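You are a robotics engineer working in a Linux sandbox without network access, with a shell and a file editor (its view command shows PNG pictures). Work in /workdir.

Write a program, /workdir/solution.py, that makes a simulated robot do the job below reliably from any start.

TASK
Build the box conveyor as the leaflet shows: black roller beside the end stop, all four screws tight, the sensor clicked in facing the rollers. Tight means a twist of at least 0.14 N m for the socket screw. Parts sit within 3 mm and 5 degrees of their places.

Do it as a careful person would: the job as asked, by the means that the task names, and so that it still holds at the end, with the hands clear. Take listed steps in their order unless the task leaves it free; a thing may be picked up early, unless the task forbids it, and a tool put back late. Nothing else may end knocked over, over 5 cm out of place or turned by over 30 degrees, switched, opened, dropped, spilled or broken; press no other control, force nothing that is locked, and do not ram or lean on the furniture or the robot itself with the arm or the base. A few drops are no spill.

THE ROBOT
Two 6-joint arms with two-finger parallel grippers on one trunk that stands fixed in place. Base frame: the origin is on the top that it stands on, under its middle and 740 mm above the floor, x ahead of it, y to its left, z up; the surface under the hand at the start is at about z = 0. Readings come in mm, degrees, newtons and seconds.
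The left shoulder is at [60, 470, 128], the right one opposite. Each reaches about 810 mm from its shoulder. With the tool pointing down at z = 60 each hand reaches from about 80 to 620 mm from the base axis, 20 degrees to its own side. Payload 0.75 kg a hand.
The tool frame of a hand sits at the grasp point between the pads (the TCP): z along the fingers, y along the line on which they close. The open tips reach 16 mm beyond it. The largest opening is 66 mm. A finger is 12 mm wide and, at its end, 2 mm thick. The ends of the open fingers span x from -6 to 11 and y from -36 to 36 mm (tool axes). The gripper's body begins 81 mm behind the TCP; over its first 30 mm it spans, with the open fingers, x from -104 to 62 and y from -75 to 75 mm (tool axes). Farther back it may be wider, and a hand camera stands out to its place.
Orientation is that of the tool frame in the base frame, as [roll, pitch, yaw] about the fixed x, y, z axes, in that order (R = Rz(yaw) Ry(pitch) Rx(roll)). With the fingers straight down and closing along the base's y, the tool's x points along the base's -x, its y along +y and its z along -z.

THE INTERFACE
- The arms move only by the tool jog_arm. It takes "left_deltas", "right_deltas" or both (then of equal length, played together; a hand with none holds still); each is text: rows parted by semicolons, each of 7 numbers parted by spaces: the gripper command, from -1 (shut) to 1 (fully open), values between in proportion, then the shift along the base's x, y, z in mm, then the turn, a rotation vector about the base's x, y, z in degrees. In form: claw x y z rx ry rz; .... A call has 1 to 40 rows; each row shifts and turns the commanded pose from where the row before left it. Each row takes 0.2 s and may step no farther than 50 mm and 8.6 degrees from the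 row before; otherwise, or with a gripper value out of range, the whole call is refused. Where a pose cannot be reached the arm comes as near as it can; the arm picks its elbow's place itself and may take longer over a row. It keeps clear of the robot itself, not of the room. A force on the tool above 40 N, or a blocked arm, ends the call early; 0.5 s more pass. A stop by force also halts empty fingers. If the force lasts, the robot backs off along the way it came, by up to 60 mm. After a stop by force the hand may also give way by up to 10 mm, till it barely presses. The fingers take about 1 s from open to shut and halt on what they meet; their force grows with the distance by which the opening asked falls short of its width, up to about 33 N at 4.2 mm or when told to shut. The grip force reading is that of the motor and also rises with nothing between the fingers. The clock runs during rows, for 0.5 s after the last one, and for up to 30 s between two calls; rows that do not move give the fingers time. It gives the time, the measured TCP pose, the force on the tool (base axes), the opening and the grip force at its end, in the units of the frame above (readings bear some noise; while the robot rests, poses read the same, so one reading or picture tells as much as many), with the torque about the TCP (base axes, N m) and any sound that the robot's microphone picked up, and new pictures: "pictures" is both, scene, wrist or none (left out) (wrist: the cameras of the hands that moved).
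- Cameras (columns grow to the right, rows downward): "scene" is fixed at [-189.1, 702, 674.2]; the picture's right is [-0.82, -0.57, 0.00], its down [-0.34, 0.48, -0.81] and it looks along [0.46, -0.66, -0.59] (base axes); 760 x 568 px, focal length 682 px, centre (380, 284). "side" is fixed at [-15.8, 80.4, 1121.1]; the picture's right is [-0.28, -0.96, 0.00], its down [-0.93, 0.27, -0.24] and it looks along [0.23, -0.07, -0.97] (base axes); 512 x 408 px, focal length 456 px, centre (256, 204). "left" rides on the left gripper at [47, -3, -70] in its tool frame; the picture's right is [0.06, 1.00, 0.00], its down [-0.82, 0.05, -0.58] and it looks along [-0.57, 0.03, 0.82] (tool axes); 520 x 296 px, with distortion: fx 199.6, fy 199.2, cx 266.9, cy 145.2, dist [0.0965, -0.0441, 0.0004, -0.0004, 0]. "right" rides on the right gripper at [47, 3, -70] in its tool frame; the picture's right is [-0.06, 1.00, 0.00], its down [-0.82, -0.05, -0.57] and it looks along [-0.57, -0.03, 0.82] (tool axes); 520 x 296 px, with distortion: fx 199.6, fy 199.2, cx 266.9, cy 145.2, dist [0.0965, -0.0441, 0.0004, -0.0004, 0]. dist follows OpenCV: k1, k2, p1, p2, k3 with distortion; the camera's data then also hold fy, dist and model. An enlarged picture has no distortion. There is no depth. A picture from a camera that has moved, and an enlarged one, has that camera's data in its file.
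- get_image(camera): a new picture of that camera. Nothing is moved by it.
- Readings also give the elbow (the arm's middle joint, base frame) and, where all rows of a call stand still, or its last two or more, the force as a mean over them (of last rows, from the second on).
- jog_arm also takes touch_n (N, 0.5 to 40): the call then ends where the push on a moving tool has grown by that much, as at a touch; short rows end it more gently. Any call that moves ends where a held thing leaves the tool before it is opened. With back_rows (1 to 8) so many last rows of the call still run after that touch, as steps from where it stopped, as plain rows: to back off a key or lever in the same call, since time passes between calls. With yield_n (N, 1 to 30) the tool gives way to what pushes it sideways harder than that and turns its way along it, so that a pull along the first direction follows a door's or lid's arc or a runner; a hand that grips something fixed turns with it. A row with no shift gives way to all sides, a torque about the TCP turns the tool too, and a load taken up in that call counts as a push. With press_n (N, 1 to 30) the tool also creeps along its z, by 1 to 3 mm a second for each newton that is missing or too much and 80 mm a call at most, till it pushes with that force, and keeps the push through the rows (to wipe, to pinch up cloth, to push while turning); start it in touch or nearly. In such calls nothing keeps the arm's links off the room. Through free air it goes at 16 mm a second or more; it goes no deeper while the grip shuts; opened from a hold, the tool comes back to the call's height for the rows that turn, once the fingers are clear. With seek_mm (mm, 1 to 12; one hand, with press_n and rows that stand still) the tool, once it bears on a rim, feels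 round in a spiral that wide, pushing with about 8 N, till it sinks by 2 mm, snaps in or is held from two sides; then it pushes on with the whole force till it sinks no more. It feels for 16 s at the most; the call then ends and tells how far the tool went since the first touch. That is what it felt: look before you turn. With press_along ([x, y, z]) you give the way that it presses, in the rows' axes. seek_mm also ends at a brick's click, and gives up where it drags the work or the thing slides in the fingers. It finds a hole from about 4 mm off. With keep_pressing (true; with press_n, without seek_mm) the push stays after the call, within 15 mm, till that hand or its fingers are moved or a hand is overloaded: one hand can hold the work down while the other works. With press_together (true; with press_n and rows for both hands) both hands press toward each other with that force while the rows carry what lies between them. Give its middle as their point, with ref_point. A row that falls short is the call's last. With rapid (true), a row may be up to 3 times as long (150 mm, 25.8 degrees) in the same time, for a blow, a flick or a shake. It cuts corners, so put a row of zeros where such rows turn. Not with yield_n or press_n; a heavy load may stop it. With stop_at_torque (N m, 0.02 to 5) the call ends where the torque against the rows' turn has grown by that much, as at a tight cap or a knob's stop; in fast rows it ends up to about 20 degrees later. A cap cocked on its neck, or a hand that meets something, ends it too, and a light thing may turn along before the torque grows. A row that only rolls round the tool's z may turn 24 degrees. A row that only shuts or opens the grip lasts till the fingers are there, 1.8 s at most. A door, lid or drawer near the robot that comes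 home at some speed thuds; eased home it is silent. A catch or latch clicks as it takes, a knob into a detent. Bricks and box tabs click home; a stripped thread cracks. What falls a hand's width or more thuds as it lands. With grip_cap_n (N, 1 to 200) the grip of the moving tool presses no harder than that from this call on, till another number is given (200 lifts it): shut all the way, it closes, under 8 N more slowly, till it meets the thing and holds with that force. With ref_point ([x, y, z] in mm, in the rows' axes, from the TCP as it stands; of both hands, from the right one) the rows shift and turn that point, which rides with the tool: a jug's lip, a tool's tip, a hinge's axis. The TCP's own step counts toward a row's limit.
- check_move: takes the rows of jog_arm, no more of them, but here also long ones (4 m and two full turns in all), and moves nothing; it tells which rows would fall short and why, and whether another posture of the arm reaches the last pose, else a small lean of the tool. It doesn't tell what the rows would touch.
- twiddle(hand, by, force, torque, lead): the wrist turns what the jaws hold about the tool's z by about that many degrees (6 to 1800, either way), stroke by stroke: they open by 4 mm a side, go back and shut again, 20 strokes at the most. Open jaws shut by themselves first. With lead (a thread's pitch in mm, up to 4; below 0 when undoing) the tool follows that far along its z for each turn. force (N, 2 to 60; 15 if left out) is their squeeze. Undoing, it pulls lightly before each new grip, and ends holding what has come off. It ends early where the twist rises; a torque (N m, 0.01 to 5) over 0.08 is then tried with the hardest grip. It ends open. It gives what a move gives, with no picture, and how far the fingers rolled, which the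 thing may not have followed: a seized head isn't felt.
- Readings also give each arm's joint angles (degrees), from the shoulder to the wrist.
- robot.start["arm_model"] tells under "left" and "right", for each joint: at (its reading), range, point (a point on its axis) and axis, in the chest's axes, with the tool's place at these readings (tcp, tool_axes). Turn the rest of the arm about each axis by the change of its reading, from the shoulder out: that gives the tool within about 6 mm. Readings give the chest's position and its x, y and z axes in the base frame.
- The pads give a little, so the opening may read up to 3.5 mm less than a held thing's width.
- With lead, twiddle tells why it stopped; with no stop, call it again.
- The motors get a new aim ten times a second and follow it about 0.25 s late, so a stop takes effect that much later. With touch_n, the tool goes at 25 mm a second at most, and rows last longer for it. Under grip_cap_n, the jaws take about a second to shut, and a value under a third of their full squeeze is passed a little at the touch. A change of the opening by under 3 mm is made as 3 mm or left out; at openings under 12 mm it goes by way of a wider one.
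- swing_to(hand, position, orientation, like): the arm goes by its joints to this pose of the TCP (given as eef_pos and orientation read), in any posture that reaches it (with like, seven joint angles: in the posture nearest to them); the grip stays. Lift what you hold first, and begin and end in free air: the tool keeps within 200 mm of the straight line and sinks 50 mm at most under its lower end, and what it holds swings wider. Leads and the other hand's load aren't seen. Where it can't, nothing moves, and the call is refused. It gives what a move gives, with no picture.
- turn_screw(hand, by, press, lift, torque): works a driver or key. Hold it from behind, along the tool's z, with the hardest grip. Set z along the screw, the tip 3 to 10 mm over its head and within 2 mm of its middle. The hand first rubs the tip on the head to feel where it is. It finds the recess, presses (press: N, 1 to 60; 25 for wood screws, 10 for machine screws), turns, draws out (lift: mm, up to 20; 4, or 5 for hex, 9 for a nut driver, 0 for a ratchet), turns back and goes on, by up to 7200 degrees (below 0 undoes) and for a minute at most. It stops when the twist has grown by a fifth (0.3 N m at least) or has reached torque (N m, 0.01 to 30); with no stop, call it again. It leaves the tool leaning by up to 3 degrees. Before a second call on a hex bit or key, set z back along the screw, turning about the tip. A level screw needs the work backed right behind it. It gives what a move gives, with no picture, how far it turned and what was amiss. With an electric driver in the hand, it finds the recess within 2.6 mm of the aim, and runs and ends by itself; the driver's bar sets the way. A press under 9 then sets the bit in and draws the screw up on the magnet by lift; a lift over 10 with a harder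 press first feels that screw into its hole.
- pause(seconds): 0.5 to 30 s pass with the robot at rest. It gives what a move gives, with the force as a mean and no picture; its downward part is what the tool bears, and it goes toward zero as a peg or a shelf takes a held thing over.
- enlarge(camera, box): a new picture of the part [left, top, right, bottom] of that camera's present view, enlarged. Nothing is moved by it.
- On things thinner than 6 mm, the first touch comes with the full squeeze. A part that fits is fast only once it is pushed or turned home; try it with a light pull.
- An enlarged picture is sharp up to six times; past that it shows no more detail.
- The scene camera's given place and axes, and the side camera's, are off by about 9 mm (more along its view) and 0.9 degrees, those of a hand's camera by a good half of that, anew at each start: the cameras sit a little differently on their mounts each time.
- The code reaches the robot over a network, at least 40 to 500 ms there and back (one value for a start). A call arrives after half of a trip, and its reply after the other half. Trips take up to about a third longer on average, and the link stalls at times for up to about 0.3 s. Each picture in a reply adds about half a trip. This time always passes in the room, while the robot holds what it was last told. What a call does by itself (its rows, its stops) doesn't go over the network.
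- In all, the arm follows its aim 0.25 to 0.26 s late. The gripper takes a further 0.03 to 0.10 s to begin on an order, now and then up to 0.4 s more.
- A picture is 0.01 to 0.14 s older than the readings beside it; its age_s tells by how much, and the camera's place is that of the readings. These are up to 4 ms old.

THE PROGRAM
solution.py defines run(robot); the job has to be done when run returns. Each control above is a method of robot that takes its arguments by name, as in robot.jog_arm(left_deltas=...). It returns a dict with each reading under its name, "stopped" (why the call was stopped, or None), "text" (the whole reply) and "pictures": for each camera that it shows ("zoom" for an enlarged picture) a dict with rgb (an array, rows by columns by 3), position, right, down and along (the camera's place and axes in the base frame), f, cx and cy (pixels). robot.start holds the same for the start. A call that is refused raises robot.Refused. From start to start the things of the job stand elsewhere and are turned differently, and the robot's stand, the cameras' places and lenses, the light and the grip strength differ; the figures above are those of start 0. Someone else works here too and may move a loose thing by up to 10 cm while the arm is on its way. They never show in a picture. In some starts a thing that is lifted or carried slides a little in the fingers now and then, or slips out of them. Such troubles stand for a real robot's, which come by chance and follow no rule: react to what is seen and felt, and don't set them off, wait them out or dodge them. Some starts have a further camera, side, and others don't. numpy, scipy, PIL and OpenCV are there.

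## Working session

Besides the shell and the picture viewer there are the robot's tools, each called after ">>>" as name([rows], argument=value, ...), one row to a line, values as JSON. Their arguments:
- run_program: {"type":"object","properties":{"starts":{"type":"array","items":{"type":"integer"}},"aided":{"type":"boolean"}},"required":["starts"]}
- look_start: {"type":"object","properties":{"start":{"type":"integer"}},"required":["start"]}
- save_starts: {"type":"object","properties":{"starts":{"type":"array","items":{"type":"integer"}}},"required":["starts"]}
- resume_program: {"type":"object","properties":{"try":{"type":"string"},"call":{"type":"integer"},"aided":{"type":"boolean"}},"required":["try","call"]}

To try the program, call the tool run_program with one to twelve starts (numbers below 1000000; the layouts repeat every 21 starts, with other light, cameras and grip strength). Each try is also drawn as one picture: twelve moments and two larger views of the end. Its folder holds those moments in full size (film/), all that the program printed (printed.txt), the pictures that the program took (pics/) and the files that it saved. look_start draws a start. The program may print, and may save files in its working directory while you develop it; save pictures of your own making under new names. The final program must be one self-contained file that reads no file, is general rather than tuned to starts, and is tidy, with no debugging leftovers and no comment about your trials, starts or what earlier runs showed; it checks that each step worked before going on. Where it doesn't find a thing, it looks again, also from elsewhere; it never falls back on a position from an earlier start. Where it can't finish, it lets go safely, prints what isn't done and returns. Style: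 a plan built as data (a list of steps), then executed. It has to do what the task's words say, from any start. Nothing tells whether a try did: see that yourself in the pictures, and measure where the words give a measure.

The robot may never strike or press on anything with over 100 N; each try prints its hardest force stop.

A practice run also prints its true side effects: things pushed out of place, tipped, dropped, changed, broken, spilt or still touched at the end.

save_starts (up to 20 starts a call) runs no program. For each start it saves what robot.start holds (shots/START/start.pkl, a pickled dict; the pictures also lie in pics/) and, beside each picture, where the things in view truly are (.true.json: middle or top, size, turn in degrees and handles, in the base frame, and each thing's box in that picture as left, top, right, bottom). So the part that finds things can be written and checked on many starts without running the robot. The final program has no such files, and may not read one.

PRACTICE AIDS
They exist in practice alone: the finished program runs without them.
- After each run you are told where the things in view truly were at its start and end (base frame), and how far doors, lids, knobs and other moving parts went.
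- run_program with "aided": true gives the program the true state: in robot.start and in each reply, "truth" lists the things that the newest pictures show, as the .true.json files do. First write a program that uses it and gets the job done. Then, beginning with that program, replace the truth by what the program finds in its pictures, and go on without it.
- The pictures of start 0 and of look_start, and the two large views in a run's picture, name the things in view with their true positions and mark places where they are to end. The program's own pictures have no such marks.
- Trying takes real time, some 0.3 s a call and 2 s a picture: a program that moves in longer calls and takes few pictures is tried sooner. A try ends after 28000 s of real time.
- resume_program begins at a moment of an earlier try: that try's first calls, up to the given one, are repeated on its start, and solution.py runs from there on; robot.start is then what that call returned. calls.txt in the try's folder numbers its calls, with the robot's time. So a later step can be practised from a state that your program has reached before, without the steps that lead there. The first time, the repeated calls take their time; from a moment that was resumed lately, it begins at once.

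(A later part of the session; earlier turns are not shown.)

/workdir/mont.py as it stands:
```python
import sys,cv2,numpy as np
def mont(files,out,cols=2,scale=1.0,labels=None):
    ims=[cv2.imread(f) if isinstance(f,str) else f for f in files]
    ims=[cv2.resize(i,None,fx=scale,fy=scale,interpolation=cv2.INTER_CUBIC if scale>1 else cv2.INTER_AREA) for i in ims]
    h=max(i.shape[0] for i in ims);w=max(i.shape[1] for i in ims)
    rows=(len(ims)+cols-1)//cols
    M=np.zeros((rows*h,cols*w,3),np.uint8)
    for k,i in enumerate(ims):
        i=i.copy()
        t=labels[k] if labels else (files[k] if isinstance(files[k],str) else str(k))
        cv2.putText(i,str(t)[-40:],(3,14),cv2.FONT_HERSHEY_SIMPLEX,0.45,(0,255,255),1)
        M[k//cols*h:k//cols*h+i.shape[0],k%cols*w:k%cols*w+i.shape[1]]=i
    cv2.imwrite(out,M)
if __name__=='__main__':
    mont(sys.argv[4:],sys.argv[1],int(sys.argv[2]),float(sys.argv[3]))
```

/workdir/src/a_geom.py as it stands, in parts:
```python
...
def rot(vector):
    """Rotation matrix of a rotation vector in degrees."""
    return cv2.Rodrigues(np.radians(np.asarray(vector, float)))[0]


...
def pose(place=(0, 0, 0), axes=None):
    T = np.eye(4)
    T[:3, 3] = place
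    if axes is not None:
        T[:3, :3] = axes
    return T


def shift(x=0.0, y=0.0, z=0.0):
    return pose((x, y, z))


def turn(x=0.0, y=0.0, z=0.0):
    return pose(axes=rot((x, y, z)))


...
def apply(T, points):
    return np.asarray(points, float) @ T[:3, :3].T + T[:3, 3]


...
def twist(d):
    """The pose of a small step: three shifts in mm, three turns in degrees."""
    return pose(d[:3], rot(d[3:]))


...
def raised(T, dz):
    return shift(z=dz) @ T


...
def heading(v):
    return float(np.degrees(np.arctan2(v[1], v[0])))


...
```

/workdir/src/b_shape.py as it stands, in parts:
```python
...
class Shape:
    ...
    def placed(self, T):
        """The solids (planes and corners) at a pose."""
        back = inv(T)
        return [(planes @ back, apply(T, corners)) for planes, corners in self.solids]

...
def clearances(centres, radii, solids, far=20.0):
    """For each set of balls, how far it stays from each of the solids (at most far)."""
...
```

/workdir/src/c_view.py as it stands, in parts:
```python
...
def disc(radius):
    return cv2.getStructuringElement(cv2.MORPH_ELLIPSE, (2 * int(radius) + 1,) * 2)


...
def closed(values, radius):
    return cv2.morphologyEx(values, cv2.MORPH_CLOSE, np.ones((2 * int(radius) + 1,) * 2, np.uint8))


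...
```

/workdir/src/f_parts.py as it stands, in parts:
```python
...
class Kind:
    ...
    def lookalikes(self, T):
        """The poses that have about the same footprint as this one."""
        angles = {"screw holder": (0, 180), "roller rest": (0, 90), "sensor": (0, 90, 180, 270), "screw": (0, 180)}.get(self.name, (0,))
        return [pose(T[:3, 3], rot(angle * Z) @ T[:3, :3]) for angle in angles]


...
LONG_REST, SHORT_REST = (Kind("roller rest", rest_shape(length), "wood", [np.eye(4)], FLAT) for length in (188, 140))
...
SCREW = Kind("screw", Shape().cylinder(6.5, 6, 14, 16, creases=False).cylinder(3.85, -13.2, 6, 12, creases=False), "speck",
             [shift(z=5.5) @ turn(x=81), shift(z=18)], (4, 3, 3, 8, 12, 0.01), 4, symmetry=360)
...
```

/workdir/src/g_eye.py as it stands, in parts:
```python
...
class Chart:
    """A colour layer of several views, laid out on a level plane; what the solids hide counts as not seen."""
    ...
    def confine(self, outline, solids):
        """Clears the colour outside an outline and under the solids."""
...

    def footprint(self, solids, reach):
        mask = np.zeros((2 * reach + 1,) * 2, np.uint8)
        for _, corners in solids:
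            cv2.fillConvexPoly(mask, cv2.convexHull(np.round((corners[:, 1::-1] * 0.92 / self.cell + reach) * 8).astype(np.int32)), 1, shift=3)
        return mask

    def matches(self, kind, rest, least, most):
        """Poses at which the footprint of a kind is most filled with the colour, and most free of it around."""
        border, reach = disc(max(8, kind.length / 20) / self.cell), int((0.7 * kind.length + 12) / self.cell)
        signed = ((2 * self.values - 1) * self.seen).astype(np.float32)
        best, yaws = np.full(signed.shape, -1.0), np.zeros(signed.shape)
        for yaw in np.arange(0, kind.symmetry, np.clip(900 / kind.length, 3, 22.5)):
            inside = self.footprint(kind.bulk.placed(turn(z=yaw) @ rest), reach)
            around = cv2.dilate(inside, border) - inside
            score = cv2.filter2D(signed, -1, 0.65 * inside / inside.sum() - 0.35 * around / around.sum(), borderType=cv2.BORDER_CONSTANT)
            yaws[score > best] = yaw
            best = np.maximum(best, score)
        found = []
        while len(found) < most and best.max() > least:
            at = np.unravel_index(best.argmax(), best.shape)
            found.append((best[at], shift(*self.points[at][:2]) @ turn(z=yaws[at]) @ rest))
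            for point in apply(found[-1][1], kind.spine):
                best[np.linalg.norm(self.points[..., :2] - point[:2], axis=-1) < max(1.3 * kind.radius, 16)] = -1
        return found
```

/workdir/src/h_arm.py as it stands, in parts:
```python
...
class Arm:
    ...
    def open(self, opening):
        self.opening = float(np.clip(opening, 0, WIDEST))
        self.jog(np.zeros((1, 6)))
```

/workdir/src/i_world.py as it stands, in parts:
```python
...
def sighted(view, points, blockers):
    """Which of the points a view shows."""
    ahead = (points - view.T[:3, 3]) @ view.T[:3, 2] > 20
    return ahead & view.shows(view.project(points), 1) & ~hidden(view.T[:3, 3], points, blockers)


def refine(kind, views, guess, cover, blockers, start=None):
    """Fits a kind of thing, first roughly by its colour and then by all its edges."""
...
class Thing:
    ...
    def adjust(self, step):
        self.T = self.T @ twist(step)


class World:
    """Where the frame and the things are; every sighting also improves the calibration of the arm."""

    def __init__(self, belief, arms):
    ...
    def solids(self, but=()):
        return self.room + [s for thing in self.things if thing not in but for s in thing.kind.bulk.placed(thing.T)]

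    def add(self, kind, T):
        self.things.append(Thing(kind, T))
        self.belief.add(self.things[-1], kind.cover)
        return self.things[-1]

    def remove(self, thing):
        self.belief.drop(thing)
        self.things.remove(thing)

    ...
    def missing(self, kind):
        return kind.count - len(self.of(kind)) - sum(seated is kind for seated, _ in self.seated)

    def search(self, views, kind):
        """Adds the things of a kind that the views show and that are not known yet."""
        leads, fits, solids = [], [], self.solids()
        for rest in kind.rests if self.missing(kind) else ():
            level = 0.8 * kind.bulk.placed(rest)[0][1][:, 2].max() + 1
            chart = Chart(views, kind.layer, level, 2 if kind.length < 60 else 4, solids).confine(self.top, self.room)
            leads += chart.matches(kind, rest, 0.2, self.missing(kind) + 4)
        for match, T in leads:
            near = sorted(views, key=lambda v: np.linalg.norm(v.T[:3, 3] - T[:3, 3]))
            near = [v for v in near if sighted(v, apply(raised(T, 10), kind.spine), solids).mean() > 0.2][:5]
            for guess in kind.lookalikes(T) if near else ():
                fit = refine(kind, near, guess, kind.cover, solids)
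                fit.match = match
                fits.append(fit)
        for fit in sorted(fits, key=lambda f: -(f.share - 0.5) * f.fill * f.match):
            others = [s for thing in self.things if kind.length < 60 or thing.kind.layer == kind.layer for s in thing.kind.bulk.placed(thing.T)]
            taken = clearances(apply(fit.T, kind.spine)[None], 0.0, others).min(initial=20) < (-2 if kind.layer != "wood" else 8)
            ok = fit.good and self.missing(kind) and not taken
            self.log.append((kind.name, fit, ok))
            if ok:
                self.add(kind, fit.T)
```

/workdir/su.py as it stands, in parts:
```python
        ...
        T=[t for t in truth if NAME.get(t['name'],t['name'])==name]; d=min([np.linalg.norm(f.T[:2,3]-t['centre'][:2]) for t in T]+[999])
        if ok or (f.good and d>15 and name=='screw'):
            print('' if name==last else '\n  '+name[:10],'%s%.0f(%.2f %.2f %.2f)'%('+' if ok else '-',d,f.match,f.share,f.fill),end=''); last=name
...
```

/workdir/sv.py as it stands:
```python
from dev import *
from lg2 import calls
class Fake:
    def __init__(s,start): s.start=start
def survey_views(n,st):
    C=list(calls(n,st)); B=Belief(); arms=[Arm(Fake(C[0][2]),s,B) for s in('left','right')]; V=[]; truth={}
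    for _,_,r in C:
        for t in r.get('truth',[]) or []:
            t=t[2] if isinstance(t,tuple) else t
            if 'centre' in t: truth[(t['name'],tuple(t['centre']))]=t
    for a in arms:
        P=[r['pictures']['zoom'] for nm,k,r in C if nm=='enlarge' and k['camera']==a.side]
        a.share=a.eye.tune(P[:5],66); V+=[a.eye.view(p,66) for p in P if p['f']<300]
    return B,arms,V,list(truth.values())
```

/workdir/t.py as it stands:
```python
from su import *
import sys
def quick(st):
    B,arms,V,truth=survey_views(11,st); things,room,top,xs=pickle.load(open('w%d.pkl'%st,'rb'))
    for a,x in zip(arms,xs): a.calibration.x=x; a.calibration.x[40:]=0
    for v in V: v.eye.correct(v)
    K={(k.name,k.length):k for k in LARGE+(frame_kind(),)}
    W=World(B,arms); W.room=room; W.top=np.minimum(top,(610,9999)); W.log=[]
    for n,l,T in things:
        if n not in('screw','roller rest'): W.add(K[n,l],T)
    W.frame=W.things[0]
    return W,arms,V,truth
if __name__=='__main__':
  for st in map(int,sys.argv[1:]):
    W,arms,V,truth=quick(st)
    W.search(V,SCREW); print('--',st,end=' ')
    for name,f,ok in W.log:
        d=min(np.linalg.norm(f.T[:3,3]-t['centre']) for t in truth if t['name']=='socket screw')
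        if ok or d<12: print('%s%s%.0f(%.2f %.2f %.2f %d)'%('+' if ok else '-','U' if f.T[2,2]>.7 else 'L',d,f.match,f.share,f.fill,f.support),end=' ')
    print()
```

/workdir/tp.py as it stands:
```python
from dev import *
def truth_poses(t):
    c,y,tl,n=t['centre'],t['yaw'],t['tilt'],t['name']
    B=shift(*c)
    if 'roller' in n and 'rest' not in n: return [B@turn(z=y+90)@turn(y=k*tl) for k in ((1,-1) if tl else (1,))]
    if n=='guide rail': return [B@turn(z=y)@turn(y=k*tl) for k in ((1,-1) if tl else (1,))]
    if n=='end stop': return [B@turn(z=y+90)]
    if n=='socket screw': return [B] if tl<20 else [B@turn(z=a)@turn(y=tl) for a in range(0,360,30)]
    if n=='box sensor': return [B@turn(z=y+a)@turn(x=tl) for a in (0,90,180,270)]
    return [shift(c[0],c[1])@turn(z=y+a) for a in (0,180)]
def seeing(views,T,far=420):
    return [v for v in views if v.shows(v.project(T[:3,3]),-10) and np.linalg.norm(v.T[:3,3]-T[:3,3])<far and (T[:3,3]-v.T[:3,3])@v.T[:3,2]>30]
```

```bash
cd /workdir && python3 - <<'E'
p='src/g_eye.py'; s=open(p).read()
a=s.index('    def footprint'); b=s.index('        found = []')
s=s[:a]+'''    def footprint(self, solids, reach):
        size = 2 * reach + 1
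        mask = np.zeros((5 * size,) * 2, np.float32)
        for _, corners in solids:
            cv2.fillConvexPoly(mask, cv2.convexHull(np.round(5 * (corners[:, 1::-1] * 0.95 / self.cell + reach) + 2).astype(np.int32)), 1)
        return cv2.resize(mask, (size, size), interpolation=cv2.INTER_AREA)

    def matches(self, kind, rest, least, most):
        """Poses at which the footprint of a kind is most filled with the colour, and most free of it around."""
        border, reach = disc(max(8, kind.length / 20) / self.cell), int((0.7 * kind.length + 12) / self.cell)
        signed = ((2 * self.values - 1) * self.seen).astype(np.float32)
        best, yaws = np.full(signed.shape, -1.0), np.zeros(signed.shape)
        for yaw in np.arange(0, kind.symmetry, np.clip(900 / kind.length, 3, 15)):
            inside = self.footprint(kind.bulk.placed(turn(z=yaw) @ rest), reach)
            around = cv2.dilate(inside, border) - cv2.dilate(inside, disc(1))
            score = cv2.filter2D(signed, -1, 0.6 * inside / inside.sum() - 0.4 * around / around.sum(), borderType=cv2.BORDER_CONSTANT)
            yaws[score > best] = yaw
            best = np.maximum(best, score)
'''+s[b:]
open(p,'w').write(s)
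p='src/i_world.py'; s=open(p).read()
a=s.index('    def search(self')
s=s[:a]+'''    def leads(self, views, kind):
        """Where the colours suggest a thing of this kind."""
        for rest in kind.rests:
            level = 0.7 * kind.bulk.placed(rest)[0][1][:, 2].max() + 1
            if kind.layer == "wood":
                chart = Chart(views, kind.layer, level + 6, 4, self.room + self.frame.solids())
                chart.values = closed(chart.values, 5 * (kind.radius > 60))
                chart.confine(self.top, [s for thing in self.things if thing.kind.layer == "wood" for s in thing.solids()])
            else:
                chart = Chart(views, kind.layer, level, 2 if kind.length < 60 else 4, self.solids())
            yield from chart.confine(self.top, self.room).matches(kind, rest, 0.2, self.missing(kind) + 4)

    def search(self, views, kind):
        """Adds the things of a kind that the views show and that are not known yet."""
        fits, solids = [], self.solids()
        for match, T in self.leads(views, kind) if self.missing(kind) else ():
            near = sorted(views, key=lambda v: np.linalg.norm(v.T[:3, 3] - T[:3, 3]))
            near = [v for v in near if sighted(v, apply(raised(T, 30 * (kind.layer == "wood")), kind.spine), solids).mean() > 0.2][:5]
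            for guess in kind.lookalikes(T) if near else ():
                fit = refine(kind, near, guess, kind.cover, solids)
                fit.match = match
                fits.append(fit)
        for fit in sorted(fits, key=lambda f: -(f.share - 0.55) ** 2 * f.fill * (f.match + 0.3)):
            others = [s for thing in self.things if kind.layer != "wood" or thing.kind.layer == "wood" for s in thing.solids()]
            taken = (clearances(apply(fit.T, kind.spine)[:, None], 0.0, others).min(1, initial=20) < -1).mean() > 0.4
            ok = fit.good and fit.share > 0.66 and self.missing(kind) and not taken
            self.log.append((kind.name, fit, ok))
            if ok:
                self.add(kind, fit.T)
'''
s=s.replace('''        self.T = self.T @ twist(step)

''','''        self.T = self.T @ twist(step)

    def solids(self):
        return self.kind.bulk.placed(self.T)

''')
s=s.replace("for s in thing.kind.bulk.placed(thing.T)]","for s in thing.solids()]")
open(p,'w').write(s)
E
sed -i "s/if ok or (f.good and d>15 and name=='screw'):/if ok:/" su.py
(python3 su.py 0 3 4 5 > o1.txt &  python3 su.py 9 10 12 13 > o2.txt; wait); cat o1.txt o2.txt | grep -v "^  rail +\|steel\|end stop\|hold\|rail rest\|sensor"; python3 mont.py v/a.png 2 1 v/d{0,3,4,5,9,10,12,13}.png
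```

```text
-- 0 23.6s missing []
  black roll +7(0.79 0.81 0.92)
  roller res +293(0.46 0.83 1.00) +7(0.51 0.83 1.00)
  screw +2(0.67 0.84 1.00) +1(0.62 0.85 0.96) +4(0.62 0.69 0.92) +26(0.36 0.70 0.88)
-- 3 21.3s missing []
  black roll +5(0.75 0.82 0.93)
  roller res +4(0.44 0.84 1.00) +302(0.67 0.83 1.00)
  screw +7(0.61 0.87 0.88) +9(0.65 0.84 0.92) +7(0.41 0.85 0.96) +7(0.40 0.82 0.97)
  black roll +3(0.81 0.72 0.91)
  roller res +3(0.42 0.83 1.00) +219(0.52 0.83 1.00)
  screw +4(0.75 0.86 0.99) +4(0.79 0.84 1.00) +4(0.52 0.86 0.98) +4(0.66 0.85 0.92)
  black roll +4(0.81 0.76 0.92)
  roller res +3(0.26 0.84 1.00)
  screw +5(0.79 0.86 1.00) +6(0.75 0.85 0.99) +3(0.39 0.84 0.87) +3(0.32 0.85 0.83)
-- 9 22.8s missing []
  black roll +8(0.64 0.81 0.94)
  roller res +8(0.41 0.85 1.00) +234(0.50 0.85 1.00)
  screw +5(0.56 0.87 0.99) +5(0.48 0.87 0.90) +341(0.27 0.74 0.72) +606(0.50 0.69 0.51)
  black roll +1(0.66 0.80 0.93)
  roller res +1(0.60 0.85 1.00) +2(0.65 0.85 1.00)
  screw +1(0.77 0.87 1.00) +1(0.81 0.87 0.97) +1(0.60 0.74 0.94) +503(0.35 0.71 0.70)
-- 12 24.3s missing []
  black roll +2(0.74 0.75 0.88)
  roller res +2(0.40 0.85 1.00) +188(0.51 0.84 1.00)
  screw +3(0.81 0.86 0.91) +3(0.83 0.86 0.89) +3(0.38 0.86 0.94) +711(0.47 0.72 0.92)
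-- 13 22.8s missing []
  black roll +12(0.72 0.67 0.90)
  roller res +11(0.37 0.85 1.00) +168(0.44 0.82 1.00)
  screw +3(0.76 0.87 0.98) +3(0.80 0.86 0.99) +6(0.55 0.85 0.89) +66(0.52 0.72 0.82)
```

```bash
cd /workdir && sed -i 's/< -1).mean() > 0.4/< -1).mean() > 0.6/' src/i_world.py && sed -i "s/if n not in('screw','roller rest')/if n not in('screw',)/; s/if ok or d<12/if (ok or d<12) and not (f.T[2,2]>.7 and not ok)/" t.py && python3 t.py 0 9 10 12 13;  cat > t2.py <<'E'
from t import *
W,arms,V,truth=quick(5); W.remove(W.things[-1]); W.search(V,LONG_REST); W.search(V,SHORT_REST)
for n,f,ok in W.log: print(ok,f.T[:3,3],round(heading(f.T[:3,0])),'%.2f %.2f %d'%(f.match,f.share,f.support))
print([t for t in truth if 'rest' in t['name']])
E
python3 t2.py
```

```text
-- 0 +U3(0.83 0.86 0.98 28) +U2(0.77 0.85 0.89 25) +L3(0.67 0.84 1.00 25) +L2(0.62 0.85 0.97 52) -L2(0.67 0.74 0.99 21) -L4(0.62 0.69 0.92 41) 
-- 9 +U5(0.78 0.86 0.98 37) +L5(0.57 0.87 0.99 81) +U5(0.60 0.87 0.88 36) +L5(0.48 0.87 0.90 67) -L5(0.57 0.73 0.94 67) -L4(0.48 0.71 0.93 53) 
-- 10 +U1(0.81 0.87 0.96 34) +U3(0.76 0.87 1.00 34) +U3(0.74 0.86 1.00 30) +L1(0.60 0.74 0.92 48) -L2(0.60 0.73 0.95 53) 
-- 12 +U4(0.81 0.86 0.89 33) +U3(0.83 0.86 0.88 35) +U5(0.82 0.84 0.96 35) +L3(0.39 0.86 0.94 50) -L2(0.39 0.70 0.91 45) 
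-- 13 +U5(0.75 0.87 0.97 36) +U5(0.79 0.86 0.99 33) +L6(0.54 0.84 0.88 60) -L7(0.54 0.79 0.86 45) +L66(0.52 0.72 0.82 19) 
True [248.48 298.31   0.63] 87 0.27 0.83 504
False [274.36 323.34   4.36] 177 0.27 0.44 291
False [411.38 221.83   1.06] -102 0.40 0.62 400
False [396.63 249.57  -4.07] 167 0.40 0.55 338
False [372.62 255.05  -3.13] 167 0.41 0.50 211
False [368.1  256.44   2.52] 77 0.41 0.51 204
[{'name': 'roller rest', 'centre': [420.0, 247.0, 14.0], 'size': [140.0, 136.0, 27.0], 'yaw': -102.0, 'tilt': 0, 'foot_top_z': [0.0, 27.0]}, {'name': 'roller rest', 'centre': [252.0, 301.0, 14.0], 'size': [188.0, 136.0, 27.0], 'yaw': -93.0, 'tilt': 0, 'foot_top_z': [0.0, 27.0]}]
```

```bash
cd /workdir && python3 - <<'E'
p='src/i_world.py'; s=open(p).read()
s=s.replace("self.missing(kind) + 4)","self.missing(kind) + (12 if kind is SCREW else 3))")
open(p,'w').write(s)
p='src/f_parts.py'; s=open(p).read()
s=s.replace('''        return [pose(T[:3, 3], rot(angle * Z) @ T[:3, :3]) for angle in angles]''','''        slips = (0, 10, -10) if self.length > 100 and self.layer != "grey" else (0,)
        return [pose(T[:3, 3], rot(angle * Z) @ T[:3, :3]) @ shift(slip) for angle in angles for slip in slips]''')
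open(p,'w').write(s)
E
(python3 su.py 0 3 4 5 > o1.txt &  python3 su.py 9 10 12 13 > o2.txt; wait); cat o1.txt o2.txt | grep  "^--\|black\|screw +\|roller res" | tr -d '\n' | sed 's/-- /\n/g'
```

```text
0 26.1s missing []  black roll +7(0.79 0.82 0.92)  roller res +293(0.46 0.83 1.00) +7(0.51 0.84 1.00)  screw +3(0.83 0.85 0.98) +2(0.79 0.86 0.91) +2(0.67 0.84 1.00) +1(0.62 0.85 0.96)
3 25.5s missing []  black roll +5(0.75 0.82 0.93)  roller res +4(0.44 0.84 1.00) +302(0.67 0.83 1.00)  screw +7(0.60 0.87 0.88) +9(0.65 0.84 0.92) +7(0.41 0.85 0.96) +7(0.40 0.82 0.97)
4 28.0s missing ['rail rest']  black roll +3(0.81 0.72 0.91)  roller res +3(0.42 0.83 1.00) +219(0.52 0.83 1.00)  screw +4(0.75 0.86 0.99) +4(0.79 0.83 1.00) +4(0.66 0.85 0.92) +4(0.52 0.86 0.98)
5 27.0s missing ['rail rest']  black roll +4(0.81 0.77 0.92)  roller res +3(0.26 0.84 1.00) +4(0.41 0.71 1.00)  screw +5(0.78 0.86 1.00) +6(0.77 0.85 0.99) +3(0.39 0.84 0.87) +3(0.32 0.85 0.83)
9 26.0s missing []  black roll +8(0.64 0.82 0.94)  roller res +8(0.41 0.85 1.00) +234(0.50 0.85 1.00)  screw +4(0.78 0.86 0.98) +5(0.56 0.87 0.99) +4(0.61 0.87 0.88) +5(0.48 0.87 0.90)
10 27.0s missing ['rail rest']  black roll +1(0.66 0.81 0.94)  roller res +1(0.60 0.86 1.00) +2(0.65 0.85 1.00)  screw +1(0.77 0.87 1.00) +1(0.81 0.87 0.97) +2(0.75 0.86 1.00) +1(0.60 0.74 0.94)
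12 28.1s missing []  black roll +2(0.74 0.76 0.88)  roller res +2(0.40 0.85 1.00) +188(0.51 0.84 1.00)  screw +2(0.84 0.86 0.90) +3(0.81 0.86 0.91) +4(0.83 0.82 0.97) +3(0.38 0.86 0.94)
13 28.5s missing []  black roll +12(0.72 0.67 0.90)  roller res +11(0.37 0.85 1.00) +168(0.44 0.82 1.00)  screw +3(0.75 0.87 0.98) +3(0.80 0.86 0.99) +6(0.55 0.84 0.89) +5(0.36 0.85 0.85)
```

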